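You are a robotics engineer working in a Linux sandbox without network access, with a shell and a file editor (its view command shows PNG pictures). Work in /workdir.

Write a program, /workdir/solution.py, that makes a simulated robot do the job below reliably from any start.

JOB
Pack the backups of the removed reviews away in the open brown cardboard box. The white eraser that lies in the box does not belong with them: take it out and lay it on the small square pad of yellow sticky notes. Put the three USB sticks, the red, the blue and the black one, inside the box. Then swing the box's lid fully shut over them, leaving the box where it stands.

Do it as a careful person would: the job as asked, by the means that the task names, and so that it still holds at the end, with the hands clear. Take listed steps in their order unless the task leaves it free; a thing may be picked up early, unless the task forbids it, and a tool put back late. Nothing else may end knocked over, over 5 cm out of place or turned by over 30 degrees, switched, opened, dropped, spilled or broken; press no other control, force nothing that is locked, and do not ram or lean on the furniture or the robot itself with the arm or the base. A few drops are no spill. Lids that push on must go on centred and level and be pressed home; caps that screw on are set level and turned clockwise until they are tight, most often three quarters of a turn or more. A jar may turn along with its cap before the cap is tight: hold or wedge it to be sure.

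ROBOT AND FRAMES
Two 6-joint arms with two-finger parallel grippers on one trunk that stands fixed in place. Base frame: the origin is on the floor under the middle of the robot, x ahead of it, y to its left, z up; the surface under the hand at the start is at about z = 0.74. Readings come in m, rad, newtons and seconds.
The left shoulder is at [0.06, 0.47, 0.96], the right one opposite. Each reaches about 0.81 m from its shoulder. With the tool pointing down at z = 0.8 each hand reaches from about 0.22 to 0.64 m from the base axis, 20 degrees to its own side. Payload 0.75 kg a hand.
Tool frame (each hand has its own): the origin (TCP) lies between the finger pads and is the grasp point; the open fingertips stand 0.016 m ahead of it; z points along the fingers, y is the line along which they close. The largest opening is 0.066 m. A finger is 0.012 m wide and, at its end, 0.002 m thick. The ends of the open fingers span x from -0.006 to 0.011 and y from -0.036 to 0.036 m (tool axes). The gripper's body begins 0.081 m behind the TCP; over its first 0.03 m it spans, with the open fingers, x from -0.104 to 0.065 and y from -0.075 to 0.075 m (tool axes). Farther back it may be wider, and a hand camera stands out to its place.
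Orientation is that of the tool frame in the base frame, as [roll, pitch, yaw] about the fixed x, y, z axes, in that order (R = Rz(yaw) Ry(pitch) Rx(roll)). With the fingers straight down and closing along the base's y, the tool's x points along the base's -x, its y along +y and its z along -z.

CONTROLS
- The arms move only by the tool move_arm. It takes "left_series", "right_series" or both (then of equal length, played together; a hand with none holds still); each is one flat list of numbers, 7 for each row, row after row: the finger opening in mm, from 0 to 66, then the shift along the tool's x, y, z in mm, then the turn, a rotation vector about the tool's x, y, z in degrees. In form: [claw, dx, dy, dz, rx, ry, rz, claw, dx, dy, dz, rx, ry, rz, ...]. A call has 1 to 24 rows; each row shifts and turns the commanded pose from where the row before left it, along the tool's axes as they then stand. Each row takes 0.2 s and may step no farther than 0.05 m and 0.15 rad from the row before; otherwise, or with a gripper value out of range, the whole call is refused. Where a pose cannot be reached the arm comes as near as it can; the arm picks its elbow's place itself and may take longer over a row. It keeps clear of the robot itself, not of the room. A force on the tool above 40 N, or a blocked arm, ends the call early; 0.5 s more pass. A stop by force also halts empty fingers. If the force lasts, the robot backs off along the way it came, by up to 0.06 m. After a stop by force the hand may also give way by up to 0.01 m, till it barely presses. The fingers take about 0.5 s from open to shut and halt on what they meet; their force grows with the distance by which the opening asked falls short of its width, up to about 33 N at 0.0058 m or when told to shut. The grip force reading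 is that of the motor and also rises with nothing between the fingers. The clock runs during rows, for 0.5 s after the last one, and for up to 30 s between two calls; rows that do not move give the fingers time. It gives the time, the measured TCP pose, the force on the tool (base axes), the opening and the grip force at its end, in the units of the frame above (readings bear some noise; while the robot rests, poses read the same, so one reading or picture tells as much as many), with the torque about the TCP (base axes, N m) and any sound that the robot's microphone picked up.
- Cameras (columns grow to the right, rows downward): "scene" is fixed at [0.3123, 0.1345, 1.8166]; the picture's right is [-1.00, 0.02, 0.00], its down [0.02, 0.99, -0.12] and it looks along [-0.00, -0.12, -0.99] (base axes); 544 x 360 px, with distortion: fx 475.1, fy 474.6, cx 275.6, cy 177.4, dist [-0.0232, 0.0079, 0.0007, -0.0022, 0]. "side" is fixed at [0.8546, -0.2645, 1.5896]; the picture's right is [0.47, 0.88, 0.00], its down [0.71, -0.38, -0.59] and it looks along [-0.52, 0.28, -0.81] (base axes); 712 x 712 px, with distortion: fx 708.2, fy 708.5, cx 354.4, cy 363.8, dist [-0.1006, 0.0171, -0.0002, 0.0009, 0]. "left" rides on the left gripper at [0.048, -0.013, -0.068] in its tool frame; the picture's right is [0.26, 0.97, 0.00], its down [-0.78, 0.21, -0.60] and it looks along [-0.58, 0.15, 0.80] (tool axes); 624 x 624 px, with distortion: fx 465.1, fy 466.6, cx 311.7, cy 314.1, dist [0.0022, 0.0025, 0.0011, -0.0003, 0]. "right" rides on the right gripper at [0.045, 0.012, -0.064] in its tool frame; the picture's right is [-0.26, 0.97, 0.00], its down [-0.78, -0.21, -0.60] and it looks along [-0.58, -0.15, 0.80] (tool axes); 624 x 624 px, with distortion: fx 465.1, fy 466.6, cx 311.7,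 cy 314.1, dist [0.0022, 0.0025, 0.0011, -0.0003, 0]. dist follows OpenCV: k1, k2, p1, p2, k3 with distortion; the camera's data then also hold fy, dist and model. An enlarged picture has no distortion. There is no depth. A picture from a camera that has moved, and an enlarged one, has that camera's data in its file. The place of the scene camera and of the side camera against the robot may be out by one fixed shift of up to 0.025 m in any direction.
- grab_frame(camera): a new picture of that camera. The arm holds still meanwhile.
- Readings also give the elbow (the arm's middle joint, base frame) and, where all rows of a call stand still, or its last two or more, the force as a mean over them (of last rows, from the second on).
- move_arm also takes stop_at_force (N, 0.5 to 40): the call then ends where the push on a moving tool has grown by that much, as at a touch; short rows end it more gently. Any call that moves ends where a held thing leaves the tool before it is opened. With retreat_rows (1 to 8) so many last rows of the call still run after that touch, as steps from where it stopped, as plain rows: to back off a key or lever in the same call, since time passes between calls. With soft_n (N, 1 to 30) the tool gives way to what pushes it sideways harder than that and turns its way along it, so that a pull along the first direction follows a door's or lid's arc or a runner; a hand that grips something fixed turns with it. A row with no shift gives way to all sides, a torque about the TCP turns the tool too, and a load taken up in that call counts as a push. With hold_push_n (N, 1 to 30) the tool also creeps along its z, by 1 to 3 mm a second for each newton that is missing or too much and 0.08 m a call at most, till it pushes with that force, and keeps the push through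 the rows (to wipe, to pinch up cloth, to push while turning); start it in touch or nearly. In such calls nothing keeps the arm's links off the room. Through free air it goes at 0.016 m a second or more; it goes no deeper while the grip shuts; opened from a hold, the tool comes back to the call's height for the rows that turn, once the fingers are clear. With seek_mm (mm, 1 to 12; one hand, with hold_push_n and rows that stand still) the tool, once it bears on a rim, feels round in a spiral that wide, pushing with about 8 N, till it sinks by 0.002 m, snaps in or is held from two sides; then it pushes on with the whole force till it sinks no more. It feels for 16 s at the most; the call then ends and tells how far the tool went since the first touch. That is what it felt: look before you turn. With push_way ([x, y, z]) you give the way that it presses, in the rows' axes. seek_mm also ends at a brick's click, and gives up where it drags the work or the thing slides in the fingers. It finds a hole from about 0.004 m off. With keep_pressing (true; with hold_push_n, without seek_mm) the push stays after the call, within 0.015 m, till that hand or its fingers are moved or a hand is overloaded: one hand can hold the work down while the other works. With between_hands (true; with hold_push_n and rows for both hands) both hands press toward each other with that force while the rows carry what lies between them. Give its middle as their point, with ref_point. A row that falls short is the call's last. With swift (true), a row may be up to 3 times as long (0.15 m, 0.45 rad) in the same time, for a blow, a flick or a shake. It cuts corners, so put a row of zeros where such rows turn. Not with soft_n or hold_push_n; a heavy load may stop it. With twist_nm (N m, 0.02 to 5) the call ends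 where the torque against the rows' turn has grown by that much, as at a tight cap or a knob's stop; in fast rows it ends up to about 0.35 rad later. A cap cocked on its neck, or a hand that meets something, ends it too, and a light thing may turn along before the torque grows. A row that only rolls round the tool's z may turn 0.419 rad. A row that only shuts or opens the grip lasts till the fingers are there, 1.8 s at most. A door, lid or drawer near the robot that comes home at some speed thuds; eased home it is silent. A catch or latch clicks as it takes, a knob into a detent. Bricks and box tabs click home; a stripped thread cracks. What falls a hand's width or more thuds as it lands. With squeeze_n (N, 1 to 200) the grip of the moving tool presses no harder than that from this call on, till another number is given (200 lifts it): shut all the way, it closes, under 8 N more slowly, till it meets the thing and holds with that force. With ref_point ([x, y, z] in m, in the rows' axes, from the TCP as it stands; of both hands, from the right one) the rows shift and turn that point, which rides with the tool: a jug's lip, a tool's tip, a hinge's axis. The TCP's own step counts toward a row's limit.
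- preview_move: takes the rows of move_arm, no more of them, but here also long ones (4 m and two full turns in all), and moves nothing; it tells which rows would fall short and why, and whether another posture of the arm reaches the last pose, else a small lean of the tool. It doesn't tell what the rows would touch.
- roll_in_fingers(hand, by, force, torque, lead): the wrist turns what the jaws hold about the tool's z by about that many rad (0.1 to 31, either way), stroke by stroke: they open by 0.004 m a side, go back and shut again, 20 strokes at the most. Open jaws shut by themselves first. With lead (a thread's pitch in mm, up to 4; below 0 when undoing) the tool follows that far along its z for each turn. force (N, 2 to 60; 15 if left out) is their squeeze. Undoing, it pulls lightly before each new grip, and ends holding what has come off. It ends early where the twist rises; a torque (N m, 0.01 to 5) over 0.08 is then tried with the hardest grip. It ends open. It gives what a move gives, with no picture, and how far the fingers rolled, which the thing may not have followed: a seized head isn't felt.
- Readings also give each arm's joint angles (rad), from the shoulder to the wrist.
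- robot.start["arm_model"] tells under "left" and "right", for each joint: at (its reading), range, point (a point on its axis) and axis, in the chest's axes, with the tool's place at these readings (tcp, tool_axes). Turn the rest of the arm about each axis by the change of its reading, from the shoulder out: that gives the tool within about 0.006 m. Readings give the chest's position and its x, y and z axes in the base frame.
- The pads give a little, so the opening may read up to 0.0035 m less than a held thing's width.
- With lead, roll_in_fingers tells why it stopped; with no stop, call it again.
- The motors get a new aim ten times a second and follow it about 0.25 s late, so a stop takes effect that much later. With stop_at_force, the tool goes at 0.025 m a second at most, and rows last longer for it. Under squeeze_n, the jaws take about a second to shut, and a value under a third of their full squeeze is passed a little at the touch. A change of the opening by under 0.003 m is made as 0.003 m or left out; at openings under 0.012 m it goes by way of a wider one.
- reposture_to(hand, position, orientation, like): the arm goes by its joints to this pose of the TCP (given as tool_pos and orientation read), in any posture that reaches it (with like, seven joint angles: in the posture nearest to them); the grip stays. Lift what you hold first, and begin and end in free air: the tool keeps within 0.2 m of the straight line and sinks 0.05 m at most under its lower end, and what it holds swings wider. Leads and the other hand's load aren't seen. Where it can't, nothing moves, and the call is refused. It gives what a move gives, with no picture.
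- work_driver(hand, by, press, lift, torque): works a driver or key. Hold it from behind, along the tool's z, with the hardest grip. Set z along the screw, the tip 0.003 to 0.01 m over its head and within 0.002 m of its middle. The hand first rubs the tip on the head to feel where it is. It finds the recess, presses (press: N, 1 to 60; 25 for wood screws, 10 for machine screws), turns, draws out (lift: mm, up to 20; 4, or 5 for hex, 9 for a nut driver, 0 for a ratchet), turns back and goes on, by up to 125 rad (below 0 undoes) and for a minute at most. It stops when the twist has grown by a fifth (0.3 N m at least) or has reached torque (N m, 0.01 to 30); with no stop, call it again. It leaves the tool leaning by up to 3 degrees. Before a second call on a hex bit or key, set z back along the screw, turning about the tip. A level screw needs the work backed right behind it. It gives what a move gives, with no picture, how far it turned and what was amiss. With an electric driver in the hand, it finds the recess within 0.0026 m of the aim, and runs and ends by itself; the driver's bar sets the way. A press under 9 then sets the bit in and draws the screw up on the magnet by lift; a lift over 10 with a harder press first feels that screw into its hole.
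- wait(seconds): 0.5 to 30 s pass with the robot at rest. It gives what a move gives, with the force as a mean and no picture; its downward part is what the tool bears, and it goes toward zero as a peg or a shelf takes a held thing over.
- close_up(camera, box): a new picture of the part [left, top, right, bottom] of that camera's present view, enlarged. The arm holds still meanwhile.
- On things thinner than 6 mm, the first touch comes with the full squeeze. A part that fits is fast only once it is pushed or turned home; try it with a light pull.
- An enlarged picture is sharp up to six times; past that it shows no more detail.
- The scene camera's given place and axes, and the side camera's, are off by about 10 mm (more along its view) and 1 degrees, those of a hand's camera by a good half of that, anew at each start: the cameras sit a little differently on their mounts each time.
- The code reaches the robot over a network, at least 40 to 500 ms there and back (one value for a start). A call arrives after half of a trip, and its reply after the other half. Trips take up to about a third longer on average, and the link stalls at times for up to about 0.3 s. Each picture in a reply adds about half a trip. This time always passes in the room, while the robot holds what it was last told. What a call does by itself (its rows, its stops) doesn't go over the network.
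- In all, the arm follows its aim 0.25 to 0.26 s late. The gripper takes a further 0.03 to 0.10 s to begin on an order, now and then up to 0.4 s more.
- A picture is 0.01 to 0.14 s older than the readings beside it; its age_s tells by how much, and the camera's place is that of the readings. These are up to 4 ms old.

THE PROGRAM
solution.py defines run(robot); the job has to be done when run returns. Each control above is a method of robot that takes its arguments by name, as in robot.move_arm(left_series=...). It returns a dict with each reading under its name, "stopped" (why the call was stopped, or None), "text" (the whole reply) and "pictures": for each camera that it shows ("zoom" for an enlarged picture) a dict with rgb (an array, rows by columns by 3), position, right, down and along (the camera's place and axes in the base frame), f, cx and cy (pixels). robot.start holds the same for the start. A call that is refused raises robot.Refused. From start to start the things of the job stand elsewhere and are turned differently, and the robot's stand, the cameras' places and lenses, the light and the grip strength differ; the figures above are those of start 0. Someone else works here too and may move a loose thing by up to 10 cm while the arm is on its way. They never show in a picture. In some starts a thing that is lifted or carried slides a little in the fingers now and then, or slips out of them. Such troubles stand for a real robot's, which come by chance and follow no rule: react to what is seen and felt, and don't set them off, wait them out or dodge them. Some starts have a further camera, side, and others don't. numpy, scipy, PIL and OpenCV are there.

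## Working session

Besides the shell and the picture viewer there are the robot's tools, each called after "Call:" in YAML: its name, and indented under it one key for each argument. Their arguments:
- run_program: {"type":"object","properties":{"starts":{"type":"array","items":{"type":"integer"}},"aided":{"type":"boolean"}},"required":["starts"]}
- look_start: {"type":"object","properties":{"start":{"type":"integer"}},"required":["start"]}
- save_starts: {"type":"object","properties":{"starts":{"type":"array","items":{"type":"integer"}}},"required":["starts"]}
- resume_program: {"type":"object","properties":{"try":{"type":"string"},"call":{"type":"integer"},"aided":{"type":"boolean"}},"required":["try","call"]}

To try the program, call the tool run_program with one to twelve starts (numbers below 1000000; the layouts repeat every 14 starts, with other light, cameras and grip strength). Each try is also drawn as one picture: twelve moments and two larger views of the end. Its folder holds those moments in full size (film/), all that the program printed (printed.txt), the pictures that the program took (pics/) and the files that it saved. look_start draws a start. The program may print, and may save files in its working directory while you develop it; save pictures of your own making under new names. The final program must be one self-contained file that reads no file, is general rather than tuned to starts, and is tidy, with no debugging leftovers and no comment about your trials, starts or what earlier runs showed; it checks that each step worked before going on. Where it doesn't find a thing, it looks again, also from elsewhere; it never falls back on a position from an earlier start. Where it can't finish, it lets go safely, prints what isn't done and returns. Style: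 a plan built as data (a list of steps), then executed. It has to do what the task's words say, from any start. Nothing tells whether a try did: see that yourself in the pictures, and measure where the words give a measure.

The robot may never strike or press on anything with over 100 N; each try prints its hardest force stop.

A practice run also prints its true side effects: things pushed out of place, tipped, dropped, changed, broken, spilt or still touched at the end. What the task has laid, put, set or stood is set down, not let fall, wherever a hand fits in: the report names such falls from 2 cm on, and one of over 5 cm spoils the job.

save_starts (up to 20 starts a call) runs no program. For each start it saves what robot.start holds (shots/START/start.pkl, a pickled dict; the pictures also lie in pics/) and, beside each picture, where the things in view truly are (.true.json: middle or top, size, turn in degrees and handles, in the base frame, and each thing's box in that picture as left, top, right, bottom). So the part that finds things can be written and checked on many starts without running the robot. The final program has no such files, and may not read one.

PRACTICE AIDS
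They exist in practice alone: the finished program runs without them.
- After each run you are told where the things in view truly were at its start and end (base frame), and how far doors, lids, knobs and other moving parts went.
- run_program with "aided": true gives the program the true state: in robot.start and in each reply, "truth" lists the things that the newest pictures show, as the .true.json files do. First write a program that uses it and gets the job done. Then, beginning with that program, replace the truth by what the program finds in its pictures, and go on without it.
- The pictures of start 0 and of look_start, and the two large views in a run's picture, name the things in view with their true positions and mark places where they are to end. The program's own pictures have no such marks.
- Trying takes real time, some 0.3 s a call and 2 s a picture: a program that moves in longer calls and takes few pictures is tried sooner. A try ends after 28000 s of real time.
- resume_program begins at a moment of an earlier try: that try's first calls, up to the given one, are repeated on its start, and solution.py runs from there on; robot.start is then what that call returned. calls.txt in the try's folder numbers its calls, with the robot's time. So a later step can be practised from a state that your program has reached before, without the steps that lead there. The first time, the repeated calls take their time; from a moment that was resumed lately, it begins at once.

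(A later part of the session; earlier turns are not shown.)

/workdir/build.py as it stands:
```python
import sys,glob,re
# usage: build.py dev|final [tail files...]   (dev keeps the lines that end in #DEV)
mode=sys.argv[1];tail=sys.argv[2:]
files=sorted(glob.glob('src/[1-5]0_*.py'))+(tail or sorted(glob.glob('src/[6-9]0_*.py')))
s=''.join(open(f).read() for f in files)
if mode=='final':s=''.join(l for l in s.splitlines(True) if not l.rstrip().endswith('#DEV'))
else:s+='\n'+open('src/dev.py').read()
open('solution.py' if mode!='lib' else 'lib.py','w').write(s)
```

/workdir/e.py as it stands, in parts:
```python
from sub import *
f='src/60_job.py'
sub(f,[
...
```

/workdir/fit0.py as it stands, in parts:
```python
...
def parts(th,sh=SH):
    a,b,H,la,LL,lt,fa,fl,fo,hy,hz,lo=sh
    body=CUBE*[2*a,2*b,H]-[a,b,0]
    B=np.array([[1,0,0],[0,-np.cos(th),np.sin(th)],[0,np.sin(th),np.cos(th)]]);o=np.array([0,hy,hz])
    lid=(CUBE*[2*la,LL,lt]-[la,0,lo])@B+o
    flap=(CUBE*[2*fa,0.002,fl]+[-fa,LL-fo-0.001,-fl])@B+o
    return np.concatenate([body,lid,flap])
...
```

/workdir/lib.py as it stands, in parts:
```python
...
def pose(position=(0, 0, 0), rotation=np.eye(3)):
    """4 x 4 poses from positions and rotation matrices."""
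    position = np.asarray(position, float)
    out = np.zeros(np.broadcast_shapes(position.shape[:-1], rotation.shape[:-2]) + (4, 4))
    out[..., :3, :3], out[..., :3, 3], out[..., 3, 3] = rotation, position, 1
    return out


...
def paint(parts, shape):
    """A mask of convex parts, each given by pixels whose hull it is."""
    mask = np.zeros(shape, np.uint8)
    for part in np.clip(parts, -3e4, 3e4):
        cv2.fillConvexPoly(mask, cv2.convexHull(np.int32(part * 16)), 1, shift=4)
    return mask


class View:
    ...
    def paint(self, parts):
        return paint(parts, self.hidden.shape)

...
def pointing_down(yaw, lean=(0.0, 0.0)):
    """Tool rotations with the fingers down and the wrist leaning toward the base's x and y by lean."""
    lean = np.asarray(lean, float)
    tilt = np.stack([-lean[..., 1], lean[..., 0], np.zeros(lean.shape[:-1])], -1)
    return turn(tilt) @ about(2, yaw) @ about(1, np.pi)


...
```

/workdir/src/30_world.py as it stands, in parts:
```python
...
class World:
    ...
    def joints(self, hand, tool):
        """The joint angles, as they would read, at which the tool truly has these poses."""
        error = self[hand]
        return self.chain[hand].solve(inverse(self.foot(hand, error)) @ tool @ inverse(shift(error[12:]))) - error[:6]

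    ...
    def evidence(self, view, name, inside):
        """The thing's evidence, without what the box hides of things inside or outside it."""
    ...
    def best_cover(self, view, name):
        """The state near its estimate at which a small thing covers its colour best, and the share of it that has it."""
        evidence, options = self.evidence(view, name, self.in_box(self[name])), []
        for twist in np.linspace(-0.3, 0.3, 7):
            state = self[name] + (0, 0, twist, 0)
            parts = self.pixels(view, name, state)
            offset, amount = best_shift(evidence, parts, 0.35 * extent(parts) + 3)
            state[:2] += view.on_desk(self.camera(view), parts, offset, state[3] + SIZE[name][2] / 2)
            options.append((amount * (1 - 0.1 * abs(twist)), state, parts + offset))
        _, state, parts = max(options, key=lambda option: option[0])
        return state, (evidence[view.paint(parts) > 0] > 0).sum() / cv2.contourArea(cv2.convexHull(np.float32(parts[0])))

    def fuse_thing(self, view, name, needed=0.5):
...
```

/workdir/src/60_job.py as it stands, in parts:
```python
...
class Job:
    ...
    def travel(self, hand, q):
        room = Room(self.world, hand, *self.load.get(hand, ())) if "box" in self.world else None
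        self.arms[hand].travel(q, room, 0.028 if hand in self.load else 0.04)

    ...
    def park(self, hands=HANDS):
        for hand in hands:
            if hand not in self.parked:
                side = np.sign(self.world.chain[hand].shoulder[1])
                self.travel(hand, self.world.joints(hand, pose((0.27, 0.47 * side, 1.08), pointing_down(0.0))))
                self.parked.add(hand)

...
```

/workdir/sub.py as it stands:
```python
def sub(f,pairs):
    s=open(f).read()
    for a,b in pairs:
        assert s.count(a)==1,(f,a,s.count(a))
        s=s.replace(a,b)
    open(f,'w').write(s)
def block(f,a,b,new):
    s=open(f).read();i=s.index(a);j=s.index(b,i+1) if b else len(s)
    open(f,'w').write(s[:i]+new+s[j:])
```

View /workdir/v/a.png

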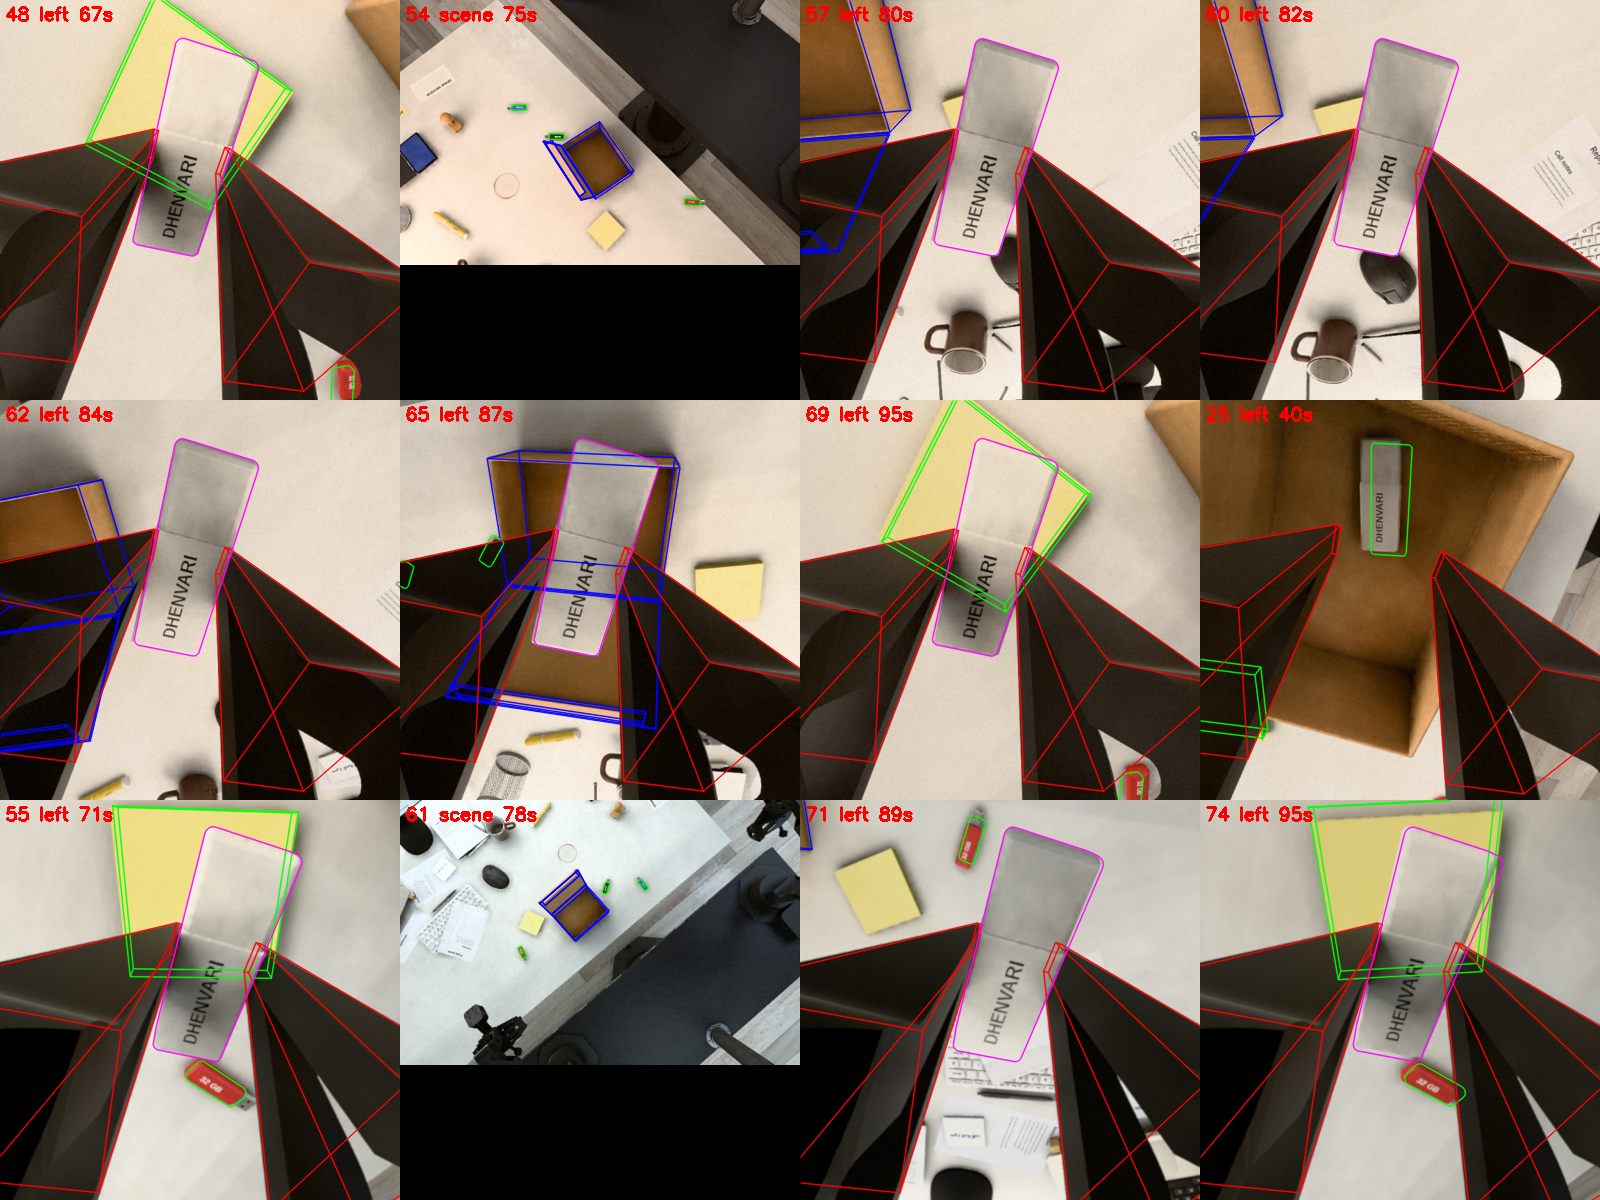

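```bash
cd /workdir && cp -r src src_014 && python3 - <<'E'
from sub import *
sub('src/30_world.py',[('''        return state, (evidence[view.paint(parts) > 0] > 0).sum() / cv2.contourArea(cv2.convexHull(np.float32(parts[0])))
''','''        within, area = evidence[view.paint(parts) > 0], cv2.contourArea(cv2.convexHull(np.float32(parts[0])))
        return state, (within > 0).sum() / max((within != 0).sum(), 0.3 * area)
'''),('''and the share of it that has it."""''','''and the share in view that has it."""''')])
sub('src/60_job.py',[('''                self.travel(hand, self.world.joints(hand, pose((0.27, 0.47 * side, 1.08), pointing_down(0.0))))
''','''                place = (0.38, 0.46 * side, 0.92) if hand in self.load else (0.27, 0.47 * side, 1.08)
                self.travel(hand, self.world.joints(hand, pose(place, pointing_down(0.0))))
''')])
E
for s in 1 9 61 63 66 68; do echo "== $s"; grep -n "PROBLEM\|drag\|rough\|STOPPED\|TEXT\|=====\|relay\|put " runs/014_start$s/log.txt | cut -c1-170; done
```

```text
== 1
1:[0] ===== find the box and the things
34:[27] ===== look at the pad
38:[33] ===== lay the eraser on the pad
40:[33] put eraser left pad 10.767329283247342 [ 0.7097  0.0027  0.     -0.2703  0.0034  0.0968  0.012  -0.0027  0.0099] [0.0066 0.0077 0.0674 0.0975]
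75:[86] ===== choose the sticks' places in the box
76:[86] ===== put the red stick in the box
78:[86] put red stick left box 0.9291484827255929 [-0.2546  0.0001 -0.      0.      0.217  -0.0058  0.03   -0.      0.0004] [0.0406 0.1382 0.0609 0.058 ]
109:[144] ===== put the blue stick in the box
112:[144] put blue stick left box 12.419527348682475 [-0.8807  0.0042 -0.     -0.3298 -0.3385  0.0206  0.03   -0.0036  0.0006] [0.0282 0.0091 0.0107 0.0951]
143:[205] ===== put the black stick in the box
146:[205] relay right 1.9 4.7 18.9 [ 0.355  -0.1135 -1.1058  0.    ]
157:[243] put black stick right box 2.413647243846216 [-0.4807 -0.0016 -0.     -0.0287 -0.4439  0.0261  0.03   -0.0094 -0.0143] [0.0419 0.0222 0.0321 0.0955]
188:[302] ===== see that the three sticks are in the box
199:[314] ===== shut the lid
214:[346] ===== see that the eraser is on the pad
223:[352] ===== take the hands clear
== 9
1:[0] ===== find the box and the things
32:[29] ===== look at the pad
36:[35] ===== lay the eraser on the pad
38:[35] put eraser left pad 11.352538353877517 [-0.1134  0.0001 -0.     -0.2383 -0.1399  0.0856  0.0119 -0.0239 -0.0075] [0.0067 0.0073 0.0669 1.    ]
73:[93] ===== choose the sticks' places in the box
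74:[93] ===== put the red stick in the box
76:[93] put red stick left box 0.9815124914073918 [-0.3265  0.0008 -0.      0.0123  0.0516 -0.0087  0.03    0.008   0.0102] [0.0635 0.0328 0.0695 1.    ]
108:[167] ===== put the blue stick in the box
120:[196] put blue stick right box 1.3471760148170442 [ 0.7661  0.0009 -0.     -0.0762  0.1762  0.0053  0.03   -0.0018 -0.0006] [0.0232 0.1164 0.066  0.0502]
152:[255] ===== put the black stick in the box
154:[255] put black stick right box 0.6641044558284298 [ 0.1344 -0.     -0.      0.      0.1349 -0.0001  0.03    0.     -0.0001] [0.1172 0.2165 0.0678 1.    ]
185:[309] ===== see that the three sticks are in the box
196:[318] ===== shut the lid
210:[352] ===== see that the eraser is on the pad
218:[356] ===== take the hands clear
== 61
1:[0] ===== find the box and the things
32:[27] ===== look at the pad
36:[33] ===== lay the eraser on the pad
38:[33] put eraser left pad 18.895291946410154 [-0.0961 -0.0106 -0.     -0.2067 -0.3219  0.0114  0.0113 -0.02   -0.0067] [0.0059 0.0034 0.0434 1.    ]
39:[33] drag left 3.7763620261044952 15.599055540372891 [-0.0226 -0.0226  0.    ] [-0.0012 -0.62   -0.2011  0.0118 -0.0062  0.005 ] [0.0124 0.0115 0.0635 0.095 ]
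75:[117] ===== choose the sticks' places in the box
76:[117] ===== put the red stick in the box
78:[117] put red stick left box 4.183352337868003 [ 0.6473 -0.0033 -0.0012 -0.2639 -0.365  -0.0422  0.03    0.0025 -0.0015] [0.1561 0.1126 0.013  1.    ]
109:[185] ===== put the blue stick in the box
121:[214] put blue stick right box 2.0260738881176055 [ 0.3291  0.      0.      0.0001  0.1884 -0.0365  0.03    0.0007 -0.0025] [0.0157 0.0974 0.0641 0.0655]
152:[274] ===== put the black stick in the box
154:[274] put black stick right box 0.6733793395965123 [-0.7569  0.     -0.     -0.0002  0.1446 -0.0001  0.03   -0.     -0.    ] [0.1105 0.2082 0.0675 1.    ]
185:[330] ===== see that the three sticks are in the box
196:[339] ===== shut the lid
210:[371] ===== see that the eraser is on the pad
218:[375] ===== take the hands clear
== 63
1:[0] ===== find the box and the things
32:[27] ===== look at the pad
36:[33] ===== lay the eraser on the pad
38:[33] put eraser left pad 10.761496769951993 [ 0.647  -0.002   0.     -0.2658  0.0317 -0.0906  0.0118  0.0051  0.007 ] [0.0065 0.0077 0.0368 1.    ]
51:[45] PROBLEM the eraser lies 0.05 m from where it was
54:[50] put eraser left pad 13.082651329092606 [ 0.6737  0.0071 -0.001  -0.266  -0.0338 -0.1636  0.0159  0.0078  0.0138] [0.0106 0.0058 0.0646 1.    ]
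90:[104] ===== choose the sticks' places in the box
91:[104] ===== put the red stick in the box
93:[104] put red stick left box 0.6545304405664584 [-0.4888  0.0001  0.     -0.0013  0.1148  0.0023  0.03    0.0004  0.0004] [0.0986 0.1937 0.0682 1.    ]
124:[157] ===== put the blue stick in the box
136:[181] put blue stick right box 0.7274735007060866 [ 0.3515  0.0003 -0.      0.0001  0.0336  0.0011  0.03    0.0013 -0.0021] [0.0827 0.0558 0.0552 0.0549]
167:[238] ===== put the black stick in the box
169:[238] put black stick right box 0.8154021248686532 [ 0.2747  0.0007  0.      0.0071  0.1235  0.0013  0.03    0.001  -0.007 ] [0.0551 0.0475 0.0641 1.    ]
200:[293] ===== see that the three sticks are in the box
211:[304] ===== shut the lid
218:[328] TEXT ['heard: thud']
227:[343] ===== see that the eraser is on the pad
236:[350] ===== take the hands clear
== 66
1:[0] ===== find the box and the things
32:[26] ===== look at the pad
36:[32] ===== lay the eraser on the pad
38:[32] put eraser left pad 10.85939624054936 [ 0.0346 -0.0034  0.     -0.2183 -0.1443  0.1274  0.0124 -0.0197 -0.0064] [0.0084 0.0074 0.0524 1.    ]
73:[83] ===== choose the sticks' places in the box
74:[83] ===== put the red stick in the box
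76:[83] put red stick left box 0.9811993514145573 [-0.3981  0.0002 -0.     -0.0185  0.0818  0.0064  0.03    0.0004  0.0013] [0.0581 0.0501 0.0314 1.    ]
107:[147] ===== put the blue stick in the box
110:[147] relay right 0.8 1.6 4.3 [ 0.355  -0.0289 -1.1756  0.    ]
121:[185] put blue stick right desk 0.7639227270359055 [ 0.7952  0.0005 -0.      0.0029  0.1074 -0.0045  0.03    0.0002  0.0002] [0.2257 0.3264 0.0396 0.1029]
153:[236] put blue stick left box 1.8977058337392185 [ 0.7952 -0.0032 -0.0001 -0.0706  0.0786 -0.02    0.03   -0.0027  0.0035] [0.0162 0.0758 0.0644 0.0578]
185:[307] ===== put the black stick in the box
187:[307] relay right 0.6 1.6 3.8 [ 0.355  -0.0285 -1.1786  0.    ]
188:[307] put black stick right desk 0.630521189593812 [ 0.0528 -0.      0.      0.      0.0926  0.      0.03    0.      0.    ] [0.2199 0.3146 0.069  1.    ]
221:[368] put black stick left box 1.7069489908852171 [ 0.7594 -0.003  -0.     -0.0537  0.1061 -0.0175  0.03   -0.0024  0.0031] [0.0174 0.0753 0.062  0.0575]
253:[425] ===== see that the three sticks are in the box
263:[432] ===== shut the lid
277:[465] ===== see that the eraser is on the pad
285:[468] ===== take the hands clear
== 68
1:[0] ===== find the box and the things
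32:[30] ===== look at the pad
36:[37] ===== lay the eraser on the pad
38:[37] put eraser left pad 10.720476527567481 [ 0.4389 -0.0001 -0.     -0.2313  0.1227 -0.1004  0.0121 -0.0179 -0.0132] [0.007  0.0073 0.066  1.    ]
73:[109] ===== choose the sticks' places in the box
74:[109] ===== put the red stick in the box
76:[109] put red stick left box 1.7747142826842426 [-0.7686  0.0006 -0.     -0.0421  0.1047 -0.0032  0.03   -0.0014  0.0001] [0.0415 0.0238 0.0208 1.    ]
107:[190] ===== put the blue stick in the box
109:[190] relay right 0.7 2.2 5.0 [ 0.355  -0.0492 -0.9418  0.    ]
120:[226] put blue stick right desk 0.6531750958161371 [ 0.4439  0.      0.     -0.0001  0.071  -0.0007  0.03    0.0002 -0.0003] [0.2689 0.3683 0.06   0.0625]
127:[235] PROBLEM the blue stick lies 0.02 m from where it was
129:[239] relay right 0.7 2.1 4.6 [ 0.355  -0.0467  1.9995  0.    ]
130:[239] put blue stick right desk 0.6529172972702457 [-0.4419 -0.0001 -0.      0.     -0.0871  0.0016  0.03    0.      0.0002] [0.2202 0.315  0.0561 1.    ]
163:[310] put blue stick left box 1.7720471510613023 [ 0.2891 -0.001   0.     -0.019  -0.11    0.009   0.03   -0.0021  0.0035] [0.0269 0.0857 0.06   1.    ]
195:[370] ===== put the black stick in the box
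197:[370] relay right 0.7 2.0 3.8 [ 0.355  -0.045   1.9977  0.    ]
198:[370] put black stick right desk 0.6501938223435982 [-0.3591 -0.     -0.     -0.     -0.0824  0.0003  0.03    0.      0.    ] [0.2152 0.3153 0.0572 1.    ]
231:[444] put black stick left box 2.1116881204210465 [ 0.5833 -0.0014 -0.     -0.0207 -0.1102  0.0088  0.03   -0.0021  0.0033] [0.027  0.0852 0.0585 1.    ]
264:[510] ===== see that the three sticks are in the box
274:[518] ===== shut the lid
280:[539] TEXT ['heard: thud']
289:[555] ===== see that the eraser is on the pad
297:[558] ===== take the hands clear
```

```bash
cd /workdir && python3 build.py dev && python3 -c "import solution" && echo ok
```

```text
ok
```

Call:
run_program:
  starts: [64,67,70,72,73,74,76,82]

```text
start 64: the program ran to its end; ended at 502 s after 276 calls; force stops 0; side effects: none; picture: runs/015_start64/film.png
truly, at the start (base frame, m): eraser middle [0.447, 0.052, 0.75], turned -73.0 degrees; sticky notes middle [0.547, 0.26, 0.745], turned -64.0 degrees; usb stick middle [0.478, 0.363, 0.744], turned 165.0 degrees; cardboard box middle [0.446, 0.092, 0.777], turned -89.0 degrees; usb stick middle [0.39, -0.166, 0.744], turned -3.0 degrees; usb stick middle [0.471, -0.053, 0.744], turned -58.0 degrees; box lid middle [0.529, 0.093, 0.888], turned to 105.0 degrees (shut 0.0, open 110.0)
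truly, at the end (base frame, m): eraser middle [0.546, 0.26, 0.756], turned -75.0 degrees; sticky notes middle [0.549, 0.259, 0.745], turned -64.0 degrees; usb stick middle [0.447, 0.053, 0.748], turned 0.0 degrees; cardboard box middle [0.45, 0.087, 0.777], turned -89.0 degrees; box lid middle [0.441, 0.087, 0.815], turned to -0.0 degrees (shut 0.0, open 110.0)
truly, parts that move: box lid turns from 0 (shut) to 110 (open) degrees: 105 at the start, -0 to 105.4 on the way, -0 at the end; right arrow key slides from 0 (shut) to 1 (open) mm: -0 at the start, -0 to -0 on the way, -0 at the end; mouse back button slides from 0 (shut) to 1 (open) mm: -0 at the start, -0 to -0 on the way, -0 at the end; down arrow key slides from 0 (shut) to 1 (open) mm: -0 at the start, -0 to -0 on the way, -0 at the end; right shift key slides from 0 (shut) to 1 (open) mm: -0 at the start, -0 to -0 on the way, -0 at the end; mouse forward button slides from 0 (shut) to 1 (open) mm: -0 at the start, -0 to -0 on the way, -0 at the end; up arrow key slides from 0 (shut) to 1 (open) mm: -0 at the start, -0 to -0 on the way, -0 at the end; enter key slides from 0 (shut) to 1 (open) mm: -0 at the start, -0 to -0 on the way, -0 at the end
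shut the lid: the box or its lid is not where it was
shut the lid: the box or its lid is not where it was
shut the lid: the box or its lid is not where it was
Done: the eraser is on the pad, the sticks are in the box and the lid is shut.

start 67: the program ran to its end; ended at 568 s after 288 calls; force stops 0; side effects: none; picture: runs/015_start67/film.png
truly, at the start (base frame, m): eraser middle [0.422, -0.023, 0.75], turned -84.0 degrees; sticky notes middle [0.545, 0.169, 0.745], turned -179.0 degrees; usb stick middle [0.309, 0.286, 0.744], turned 135.0 degrees; cardboard box middle [0.429, 0.016, 0.777], turned -100.0 degrees; usb stick middle [0.496, -0.286, 0.744], turned -41.0 degrees; usb stick middle [0.473, -0.134, 0.744], turned -44.0 degrees; box lid middle [0.511, 0.002, 0.888], turned to 105.0 degrees (shut 0.0, open 110.0)
truly, at the end (base frame, m): eraser middle [0.548, 0.166, 0.756], turned -73.0 degrees; sticky notes middle [0.545, 0.169, 0.745], turned -179.0 degrees; usb stick middle [0.437, 0.011, 0.748], turned -10.0 degrees; cardboard box middle [0.43, 0.016, 0.777], turned -100.0 degrees; usb stick middle [0.424, 0.057, 0.748], turned 171.0 degrees; usb stick middle [0.417, -0.017, 0.748], turned 168.0 degrees; box lid middle [0.511, 0.001, 0.888], turned to 105.1 degrees (shut 0.0, open 110.0)
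truly, parts that move: box lid turns from 0 (shut) to 110 (open) degrees: 105 at the start, 105 to 105.1 on the way, 105.1 at the end; right arrow key slides from 0 (shut) to 1 (open) mm: -0 at the start, -0 to -0 on the way, -0 at the end; down arrow key slides from 0 (shut) to 1 (open) mm: -0 at the start, -0 to -0 on the way, -0 at the end; mouse back button slides from 0 (shut) to 1 (open) mm: -0 at the start, -0 to -0 on the way, -0 at the end; right shift key slides from 0 (shut) to 1 (open) mm: -0 at the start, -0 to -0 on the way, -0 at the end; up arrow key slides from 0 (shut) to 1 (open) mm: -0 at the start, -0 to -0 on the way, -0 at the end; mouse forward button slides from 0 (shut) to 1 (open) mm: -0 at the start, -0 to -0 on the way, -0 at the end; enter key slides from 0 (shut) to 1 (open) mm: -0 at the start, -0 to -0 on the way, -0 at the end
shut the lid: the box or its lid is not where it was
shut the lid: the box or its lid is not where it was
shut the lid: the box or its lid is not where it was
shut the lid: the box or its lid is not where it was
shut the lid: the box or its lid is not where it was
shut the lid: the box or its lid is not where it was
shut the lid: the box or its lid is not where it was
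shut the lid: the box or its lid is not where it was
shut the lid: the box or its lid is not where it was
shut the lid: the box or its lid is not where it was
Not done: shut the lid; see that the eraser is on the pad; take the hands clear

start 70: the program ran to its end; ended at 313 s after 170 calls; force stops 0; side effects: none; picture: runs/015_start70/film.png
truly, at the start (base frame, m): eraser middle [0.399, 0.014, 0.75], turned -74.0 degrees; sticky notes middle [0.505, 0.243, 0.745], turned 152.0 degrees; usb stick middle [0.397, 0.24, 0.744], turned 37.0 degrees; cardboard box middle [0.399, 0.054, 0.777], turned -90.0 degrees; usb stick middle [0.321, -0.138, 0.744], turned -122.0 degrees; usb stick middle [0.544, -0.28, 0.744], turned -14.0 degrees; box lid middle [0.482, 0.054, 0.888], turned to 105.0 degrees (shut 0.0, open 110.0)
truly, at the end (base frame, m): eraser middle [0.506, 0.242, 0.756], turned -74.0 degrees; sticky notes middle [0.505, 0.243, 0.745], turned 152.0 degrees; usb stick middle [0.384, 0.101, 0.748], turned -179.0 degrees; cardboard box middle [0.402, 0.052, 0.777], turned -90.0 degrees; usb stick middle [0.388, 0.067, 0.748], turned -180.0 degrees; usb stick middle [0.406, 0.026, 0.748], turned -1.0 degrees; box lid middle [0.393, 0.051, 0.815], turned to -0.0 degrees (shut 0.0, open 110.0)
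truly, parts that move: box lid turns from 0 (shut) to 110 (open) degrees: 105 at the start, -0 to 105.2 on the way, -0 at the end; down arrow key slides from 0 (shut) to 1 (open) mm: -0 at the start, -0 to -0 on the way, -0 at the end; right arrow key slides from 0 (shut) to 1 (open) mm: -0 at the start, -0 to -0 on the way, -0 at the end; up arrow key slides from 0 (shut) to 1 (open) mm: -0 at the start, -0 to -0 on the way, -0 at the end; right shift key slides from 0 (shut) to 1 (open) mm: -0 at the start, -0 to -0 on the way, -0 at the end; mouse back button slides from 0 (shut) to 1 (open) mm: -0 at the start, -0 to -0 on the way, -0 at the end; enter key slides from 0 (shut) to 1 (open) mm: -0 at the start, -0 to -0 on the way, -0 at the end; quote key slides from 0 (shut) to 1 (open) mm: -0 at the start, -0 to -0 on the way, -0 at the end
Done: the eraser is on the pad, the sticks are in the box and the lid is shut.

start 72: the program ran to its end; ended at 356 s after 175 calls; force stops 0; side effects: none; picture: runs/015_start72/film.png
truly, at the start (base frame, m): eraser middle [0.431, 0.079, 0.75], turned 100.0 degrees; sticky notes middle [0.456, 0.205, 0.745], turned -156.0 degrees; usb stick middle [0.379, 0.294, 0.744], turned 82.0 degrees; cardboard box middle [0.427, 0.039, 0.777], turned 84.0 degrees; usb stick middle [0.344, -0.215, 0.744], turned 90.0 degrees; usb stick middle [0.44, -0.167, 0.744], turned -164.0 degrees; box lid middle [0.344, 0.048, 0.888], turned to 105.0 degrees (shut 0.0, open 110.0)
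truly, at the end (base frame, m): eraser middle [0.458, 0.205, 0.756], turned 81.0 degrees; sticky notes middle [0.456, 0.205, 0.745], turned -156.0 degrees; usb stick middle [0.436, -0.004, 0.748], turned -7.0 degrees; cardboard box middle [0.43, 0.045, 0.777], turned 84.0 degrees; usb stick middle [0.463, 0.075, 0.748], turned 31.0 degrees; usb stick middle [0.44, 0.025, 0.748], turned 176.0 degrees; box lid middle [0.439, 0.045, 0.815], turned to -0.0 degrees (shut 0.0, open 110.0)
truly, parts that move: box lid turns from 0 (shut) to 110 (open) degrees: 105 at the start, -0 to 105 on the way, -0 at the end; right arrow key slides from 0 (shut) to 1 (open) mm: -0 at the start, -0 to -0 on the way, -0 at the end; mouse back button slides from 0 (shut) to 1 (open) mm: -0 at the start, -0 to -0 on the way, -0 at the end; down arrow key slides from 0 (shut) to 1 (open) mm: -0 at the start, -0 to -0 on the way, -0 at the end; right shift key slides from 0 (shut) to 1 (open) mm: -0 at the start, -0 to -0 on the way, -0 at the end; mouse forward button slides from 0 (shut) to 1 (open) mm: -0 at the start, -0 to -0 on the way, -0 at the end; up arrow key slides from 0 (shut) to 1 (open) mm: -0 at the start, -0 to -0 on the way, -0 at the end; enter key slides from 0 (shut) to 1 (open) mm: -0 at the start, -0 to -0 on the way, -0 at the end
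Done: the eraser is on the pad, the sticks are in the box and the lid is shut.

start 73: the program ran to its end; ended at 332 s after 180 calls; force stops 0; side effects: none; picture: runs/015_start73/film.png
truly, at the start (base frame, m): eraser middle [0.41, 0.091, 0.75], turned 110.0 degrees; sticky notes middle [0.48, 0.316, 0.745], turned -149.0 degrees; usb stick middle [0.337, 0.268, 0.744], turned -52.0 degrees; cardboard box middle [0.413, 0.051, 0.777], turned 94.0 degrees; usb stick middle [0.343, -0.141, 0.744], turned 132.0 degrees; usb stick middle [0.518, -0.199, 0.744], turned -140.0 degrees; box lid middle [0.33, 0.045, 0.888], turned to 105.0 degrees (shut 0.0, open 110.0)
truly, at the end (base frame, m): eraser middle [0.484, 0.315, 0.756], turned -64.0 degrees; sticky notes middle [0.48, 0.316, 0.745], turned -149.0 degrees; usb stick middle [0.42, 0.054, 0.748], turned -174.0 degrees; cardboard box middle [0.416, 0.049, 0.777], turned 94.0 degrees; usb stick middle [0.42, 0.085, 0.748], turned 1.0 degrees; usb stick middle [0.434, 0.025, 0.748], turned -177.0 degrees; box lid middle [0.425, 0.05, 0.815], turned to -0.0 degrees (shut 0.0, open 110.0)
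truly, parts that move: box lid turns from 0 (shut) to 110 (open) degrees: 105 at the start, -0 to 105.3 on the way, -0 at the end; down arrow key slides from 0 (shut) to 1 (open) mm: -0 at the start, -0 to -0 on the way, -0 at the end; right arrow key slides from 0 (shut) to 1 (open) mm: -0 at the start, -0 to -0 on the way, -0 at the end; up arrow key slides from 0 (shut) to 1 (open) mm: -0 at the start, -0 to -0 on the way, -0 at the end; right shift key slides from 0 (shut) to 1 (open) mm: -0 at the start, -0 to -0 on the way, -0 at the end; quote key slides from 0 (shut) to 1 (open) mm: -0 at the start, -0 to -0 on the way, -0 at the end; enter key slides from 0 (shut) to 1 (open) mm: -0 at the start, -0 to -0 on the way, -0 at the end; letter z key slides from 0 (shut) to 1 (open) mm: -0 at the start, -0 to -0 on the way, -0 at the end
Done: the eraser is on the pad, the sticks are in the box and the lid is shut.

start 74: the program ran to its end; ended at 462 s after 216 calls; force stops 0; side effects: none; picture: runs/015_start74/film.png
truly, at the start (base frame, m): eraser middle [0.454, 0.045, 0.75], turned 130.0 degrees; sticky notes middle [0.454, 0.236, 0.745], turned -88.0 degrees; usb stick middle [0.283, 0.201, 0.744], turned 49.0 degrees; cardboard box middle [0.47, 0.008, 0.777], turned 114.0 degrees; usb stick middle [0.284, -0.125, 0.744], turned 152.0 degrees; usb stick middle [0.436, -0.167, 0.744], turned -141.0 degrees; box lid middle [0.394, -0.025, 0.888], turned to 105.0 degrees (shut 0.0, open 110.0)
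truly, at the end (base frame, m): eraser middle [0.454, 0.236, 0.756], turned 146.0 degrees; sticky notes middle [0.454, 0.236, 0.745], turned -88.0 degrees; usb stick middle [0.493, -0.008, 0.748], turned 163.0 degrees; cardboard box middle [0.471, 0.01, 0.777], turned 114.0 degrees; usb stick middle [0.471, 0.017, 0.748], turned -169.0 degrees; usb stick middle [0.477, 0.05, 0.748], turned 25.0 degrees; box lid middle [0.479, 0.013, 0.815], turned to -0.0 degrees (shut 0.0, open 110.0)
truly, parts that move: box lid turns from 0 (shut) to 110 (open) degrees: 105 at the start, -0 to 106.1 on the way, -0 at the end; right arrow key slides from 0 (shut) to 1 (open) mm: -0 at the start, -0 to -0 on the way, -0 at the end; down arrow key slides from 0 (shut) to 1 (open) mm: -0 at the start, -0 to -0 on the way, -0 at the end; right shift key slides from 0 (shut) to 1 (open) mm: -0 at the start, -0 to -0 on the way, -0 at the end; up arrow key slides from 0 (shut) to 1 (open) mm: -0 at the start, -0 to -0 on the way, -0 at the end; mouse back button slides from 0 (shut) to 1 (open) mm: -0 at the start, -0 to -0 on the way, -0 at the end; enter key slides from 0 (shut) to 1 (open) mm: -0 at the start, -0 to -0 on the way, -0 at the end; quote key slides from 0 (shut) to 1 (open) mm: -0 at the start, -0 to -0 on the way, -0 at the end
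Done: the eraser is on the pad, the sticks are in the box and the lid is shut.

start 76: the program ran to its end; ended at 412 s after 217 calls; force stops 0; side effects: none; picture: runs/015_start76/film.png
truly, at the start (base frame, m): eraser middle [0.427, 0.044, 0.75], turned 131.0 degrees; sticky notes middle [0.466, 0.209, 0.745], turned 173.0 degrees; usb stick middle [0.331, 0.23, 0.744], turned -25.0 degrees; cardboard box middle [0.444, 0.008, 0.777], turned 115.0 degrees; usb stick middle [0.502, -0.256, 0.744], turned -1.0 degrees; usb stick middle [0.524, -0.204, 0.744], turned 44.0 degrees; box lid middle [0.368, -0.027, 0.888], turned to 105.0 degrees (shut 0.0, open 110.0)
truly, at the end (base frame, m): eraser middle [0.468, 0.206, 0.756], turned 94.0 degrees; sticky notes middle [0.466, 0.209, 0.745], turned 173.0 degrees; usb stick middle [0.457, 0.008, 0.748], turned 42.0 degrees; cardboard box middle [0.445, 0.003, 0.777], turned 114.0 degrees; usb stick middle [0.455, 0.045, 0.748], turned 4.0 degrees; usb stick middle [0.481, -0.017, 0.748], turned 27.0 degrees; box lid middle [0.453, 0.007, 0.815], turned to -0.0 degrees (shut 0.0, open 110.0)
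truly, parts that move: box lid turns from 0 (shut) to 110 (open) degrees: 105 at the start, -0 to 106.1 on the way, -0 at the end; right arrow key slides from 0 (shut) to 1 (open) mm: -0 at the start, -0 to -0 on the way, -0 at the end; down arrow key slides from 0 (shut) to 1 (open) mm: -0 at the start, -0 to -0 on the way, -0 at the end; mouse back button slides from 0 (shut) to 1 (open) mm: -0 at the start, -0 to -0 on the way, -0 at the end; right shift key slides from 0 (shut) to 1 (open) mm: -0 at the start, -0 to -0 on the way, -0 at the end; up arrow key slides from 0 (shut) to 1 (open) mm: -0 at the start, -0 to -0 on the way, -0 at the end; mouse forward button slides from 0 (shut) to 1 (open) mm: -0 at the start, -0 to -0 on the way, -0 at the end; enter key slides from 0 (shut) to 1 (open) mm: -0 at the start, -0 to -0 on the way, -0 at the end
lay the eraser on the pad: the eraser lies 0.06 m from where it was
Done: the eraser is on the pad, the sticks are in the box and the lid is shut.

start 82: the program ran to its end; ended at 488 s after 255 calls; force stops 0; side effects: none; picture: runs/015_start82/film.png
truly, at the start (base frame, m): eraser middle [0.483, 0.12, 0.75], turned 25.0 degrees; sticky notes middle [0.465, 0.317, 0.745], turned -48.0 degrees; usb stick middle [0.284, 0.253, 0.744], turned 7.0 degrees; cardboard box middle [0.443, 0.114, 0.777], turned 9.0 degrees; usb stick middle [0.337, -0.271, 0.744], turned 117.0 degrees; usb stick middle [0.473, -0.239, 0.744], turned 53.0 degrees; box lid middle [0.43, 0.196, 0.888], turned to 105.0 degrees (shut 0.0, open 110.0)
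truly, at the end (base frame, m): eraser middle [0.465, 0.319, 0.756], turned -56.0 degrees; sticky notes middle [0.465, 0.317, 0.745], turned -48.0 degrees; usb stick middle [0.451, 0.1, 0.748], turned -80.0 degrees; cardboard box middle [0.447, 0.111, 0.777], turned 10.0 degrees; usb stick middle [0.485, 0.099, 0.748], turned -79.0 degrees; usb stick middle [0.414, 0.104, 0.748], turned 98.0 degrees; box lid middle [0.449, 0.102, 0.815], turned to -0.0 degrees (shut 0.0, open 110.0)
truly, parts that move: box lid turns from 0 (shut) to 110 (open) degrees: 105 at the start, -0 to 105.3 on the way, -0 at the end; down arrow key slides from 0 (shut) to 1 (open) mm: -0 at the start, -0 to -0 on the way, -0 at the end; right arrow key slides from 0 (shut) to 1 (open) mm: -0 at the start, -0 to -0 on the way, -0 at the end; up arrow key slides from 0 (shut) to 1 (open) mm: -0 at the start, -0 to -0 on the way, -0 at the end; right shift key slides from 0 (shut) to 1 (open) mm: -0 at the start, -0 to -0 on the way, -0 at the end; quote key slides from 0 (shut) to 1 (open) mm: -0 at the start, -0 to -0 on the way, -0 at the end; enter key slides from 0 (shut) to 1 (open) mm: -0 at the start, -0 to -0 on the way, -0 at the end; right bracket key slides from 0 (shut) to 1 (open) mm: -0 at the start, -0 to -0 on the way, -0 at the end
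Done: the eraser is on the pad, the sticks are in the box and the lid is shut.
```

```bash
cd /workdir && for s in 67 64; do awk '/shut the lid/{f=1} f' runs/015_start$s/log.txt | grep -v path | head -32 | cut -c1-160; done; ls runs/015_start67/pics | grep png | tail -45 | tr '\n' ' '; echo; ls runs/015_start64/pics | grep png | tail -25 | tr '\n' ' '
```

```text
[304] ===== shut the lid
[304] lid right 5.871922212749238 [ 0.0432  0.1124 -0.045  -0.0051 -0.7607  0.0313 -0.1012]
[315] fuse right box 13 84 0.5
[315] check box right False misfit 0.374
[315] PROBLEM the box or its lid is not where it was
[328] fuse left box 93 82 0.2
[328] fuse scene box 61 87 0.5
[328] fuse side box 52 68 1.3
[328] lid right 6.1210544746198 [ 0.0441  0.111  -0.0943  0.056  -0.8474  0.0326 -0.1161]
[342] fuse right box 0 0 0.0
[342] check box right False misfit 0.590
[342] PROBLEM the box or its lid is not where it was
[354] fuse left box 89 85 0.2
[354] fuse scene box 63 86 0.4
[354] fuse side box 54 68 1.6
[354] lid right 5.98154945433141 [ 0.0442  0.1125 -0.0542  0.0048 -0.7541  0.0342 -0.1007]
[369] fuse right box 6 84 1.0
[369] check box right False misfit 0.452
[369] PROBLEM the box or its lid is not where it was
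[381] fuse left box 90 86 0.1
[381] fuse scene box 66 88 0.1
[381] fuse side box 54 68 0.6
[381] lid right 6.056239214739174 [ 0.045   0.1126 -0.0557  0.007  -0.7502  0.0138 -0.0899]
[395] fuse right box 0 0 0.0
[395] check box right False misfit 0.637
[395] PROBLEM the box or its lid is not where it was
[407] fuse left box 88 82 0.2
[407] fuse scene box 58 81 1.0
[407] fuse side box 56 68 0.6
[407] lid right 5.93291052961129 [ 0.0428  0.1126 -0.0508 -0.0042 -0.7551  0.0313 -0.098 ]
[422] fuse right box 8 69 2.9
[422] check box right False misfit 0.603
[392] ===== shut the lid
[392] lid left 5.59183158185936 [-0.0223  0.1159 -0.1128 -0.11    0.5722  0.0769 -0.0685]
[400] fuse left box 0 0 0.0
[400] check box left False misfit 0.466
[400] PROBLEM the box or its lid is not where it was
[412] fuse left box 73 55 0.2
[412] fuse scene box 81 69 1.2
[412] fuse side box 67 69 3.9
[412] lid left 5.35830225038041 [-0.0229  0.1154 -0.1164 -0.1135  0.5824  0.076  -0.0471]
[425] fuse left box 0 0 0.0
[425] check box left False misfit 0.444
[425] PROBLEM the box or its lid is not where it was
[437] fuse left box 71 54 0.2
[437] fuse scene box 81 69 0.6
[437] fuse side box 67 69 3.0
[437] lid left 5.387351523373134 [-0.0229  0.1153 -0.1158 -0.1116  0.583   0.0761 -0.0536]
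[449] fuse left box 0 0 0.0
[449] check box left False misfit 0.486
[449] PROBLEM the box or its lid is not where it was
[461] fuse left box 70 54 0.2
[461] fuse scene box 80 69 0.3
[461] fuse side box 67 69 2.1
[461] lid left 5.373963000114531 [-0.0227  0.1154 -0.1178 -0.1171  0.5823  0.0843 -0.0603]
[474] fuse left box 52 52 2.8
[474] check box left True misfit 0.000
[477] settle 3 [ 0.5  0.3 -1. ] [  0.   9. -24.   5.  10.  -5.]
[487] touch [ 6.5 -3.6  3.7] [ 15.2 -15.3  -3.3]
[487] down [ 6.5 -3.6  3.7] [ 15.2 -15.3  -3.3]
[493] fuse left box 153 147 4.8
[493] lid True 0.7500732970104955 0.4934071909846699
[496] fuse left box 145 129 1.8
[496] lid True 0.7399410071831224 0.3698718258056188
140_right.png 154_right.png 160_right.png 168_right.png 178_right.png 184_right.png 197_right.png 202_left.png 207_right.png 212_scene.png 213_side.png 215_left.png 220_right.png 225_scene.png 226_side.png 228_left.png 233_right.png 238_scene.png 239_side.png 241_left.png 245_right.png 251_scene.png 252_side.png 254_left.png 258_right.png 264_scene.png 265_side.png 267_left.png 271_right.png 277_scene.png 278_side.png 280_left.png 284_right.png 290_scene.png 291_side.png 293_left.png 297_right.png 303_scene.png 304_side.png 306_left.png 310_right.png 316_scene.png 317_side.png 319_left.png 323_right.png 
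199_right.png 202_right.png 212_right.png 218_left.png 225_left.png 236_left.png 239_left.png 250_left.png 253_left.png 257_left.png 264_scene.png 265_side.png 267_left.png 271_left.png 278_scene.png 279_side.png 281_left.png 285_left.png 292_scene.png 293_side.png 295_left.png 299_left.png 309_left.png 311_left.png 313_left.png 
```

```bash
cd /workdir && python3 build.py lib /dev/null && python3 vw.py runs/015_start67 v/a.png 4 400 207 215 220 233 && python3 vw.py runs/015_start64 v/b.png 4 400 257 267 271 299 && python3 -c "
import cv2,numpy as np
cv2.imwrite('v/a.png',np.vstack([cv2.imread('v/a.png'),cv2.imread('v/b.png')]))"
```

```text
(no output)
```

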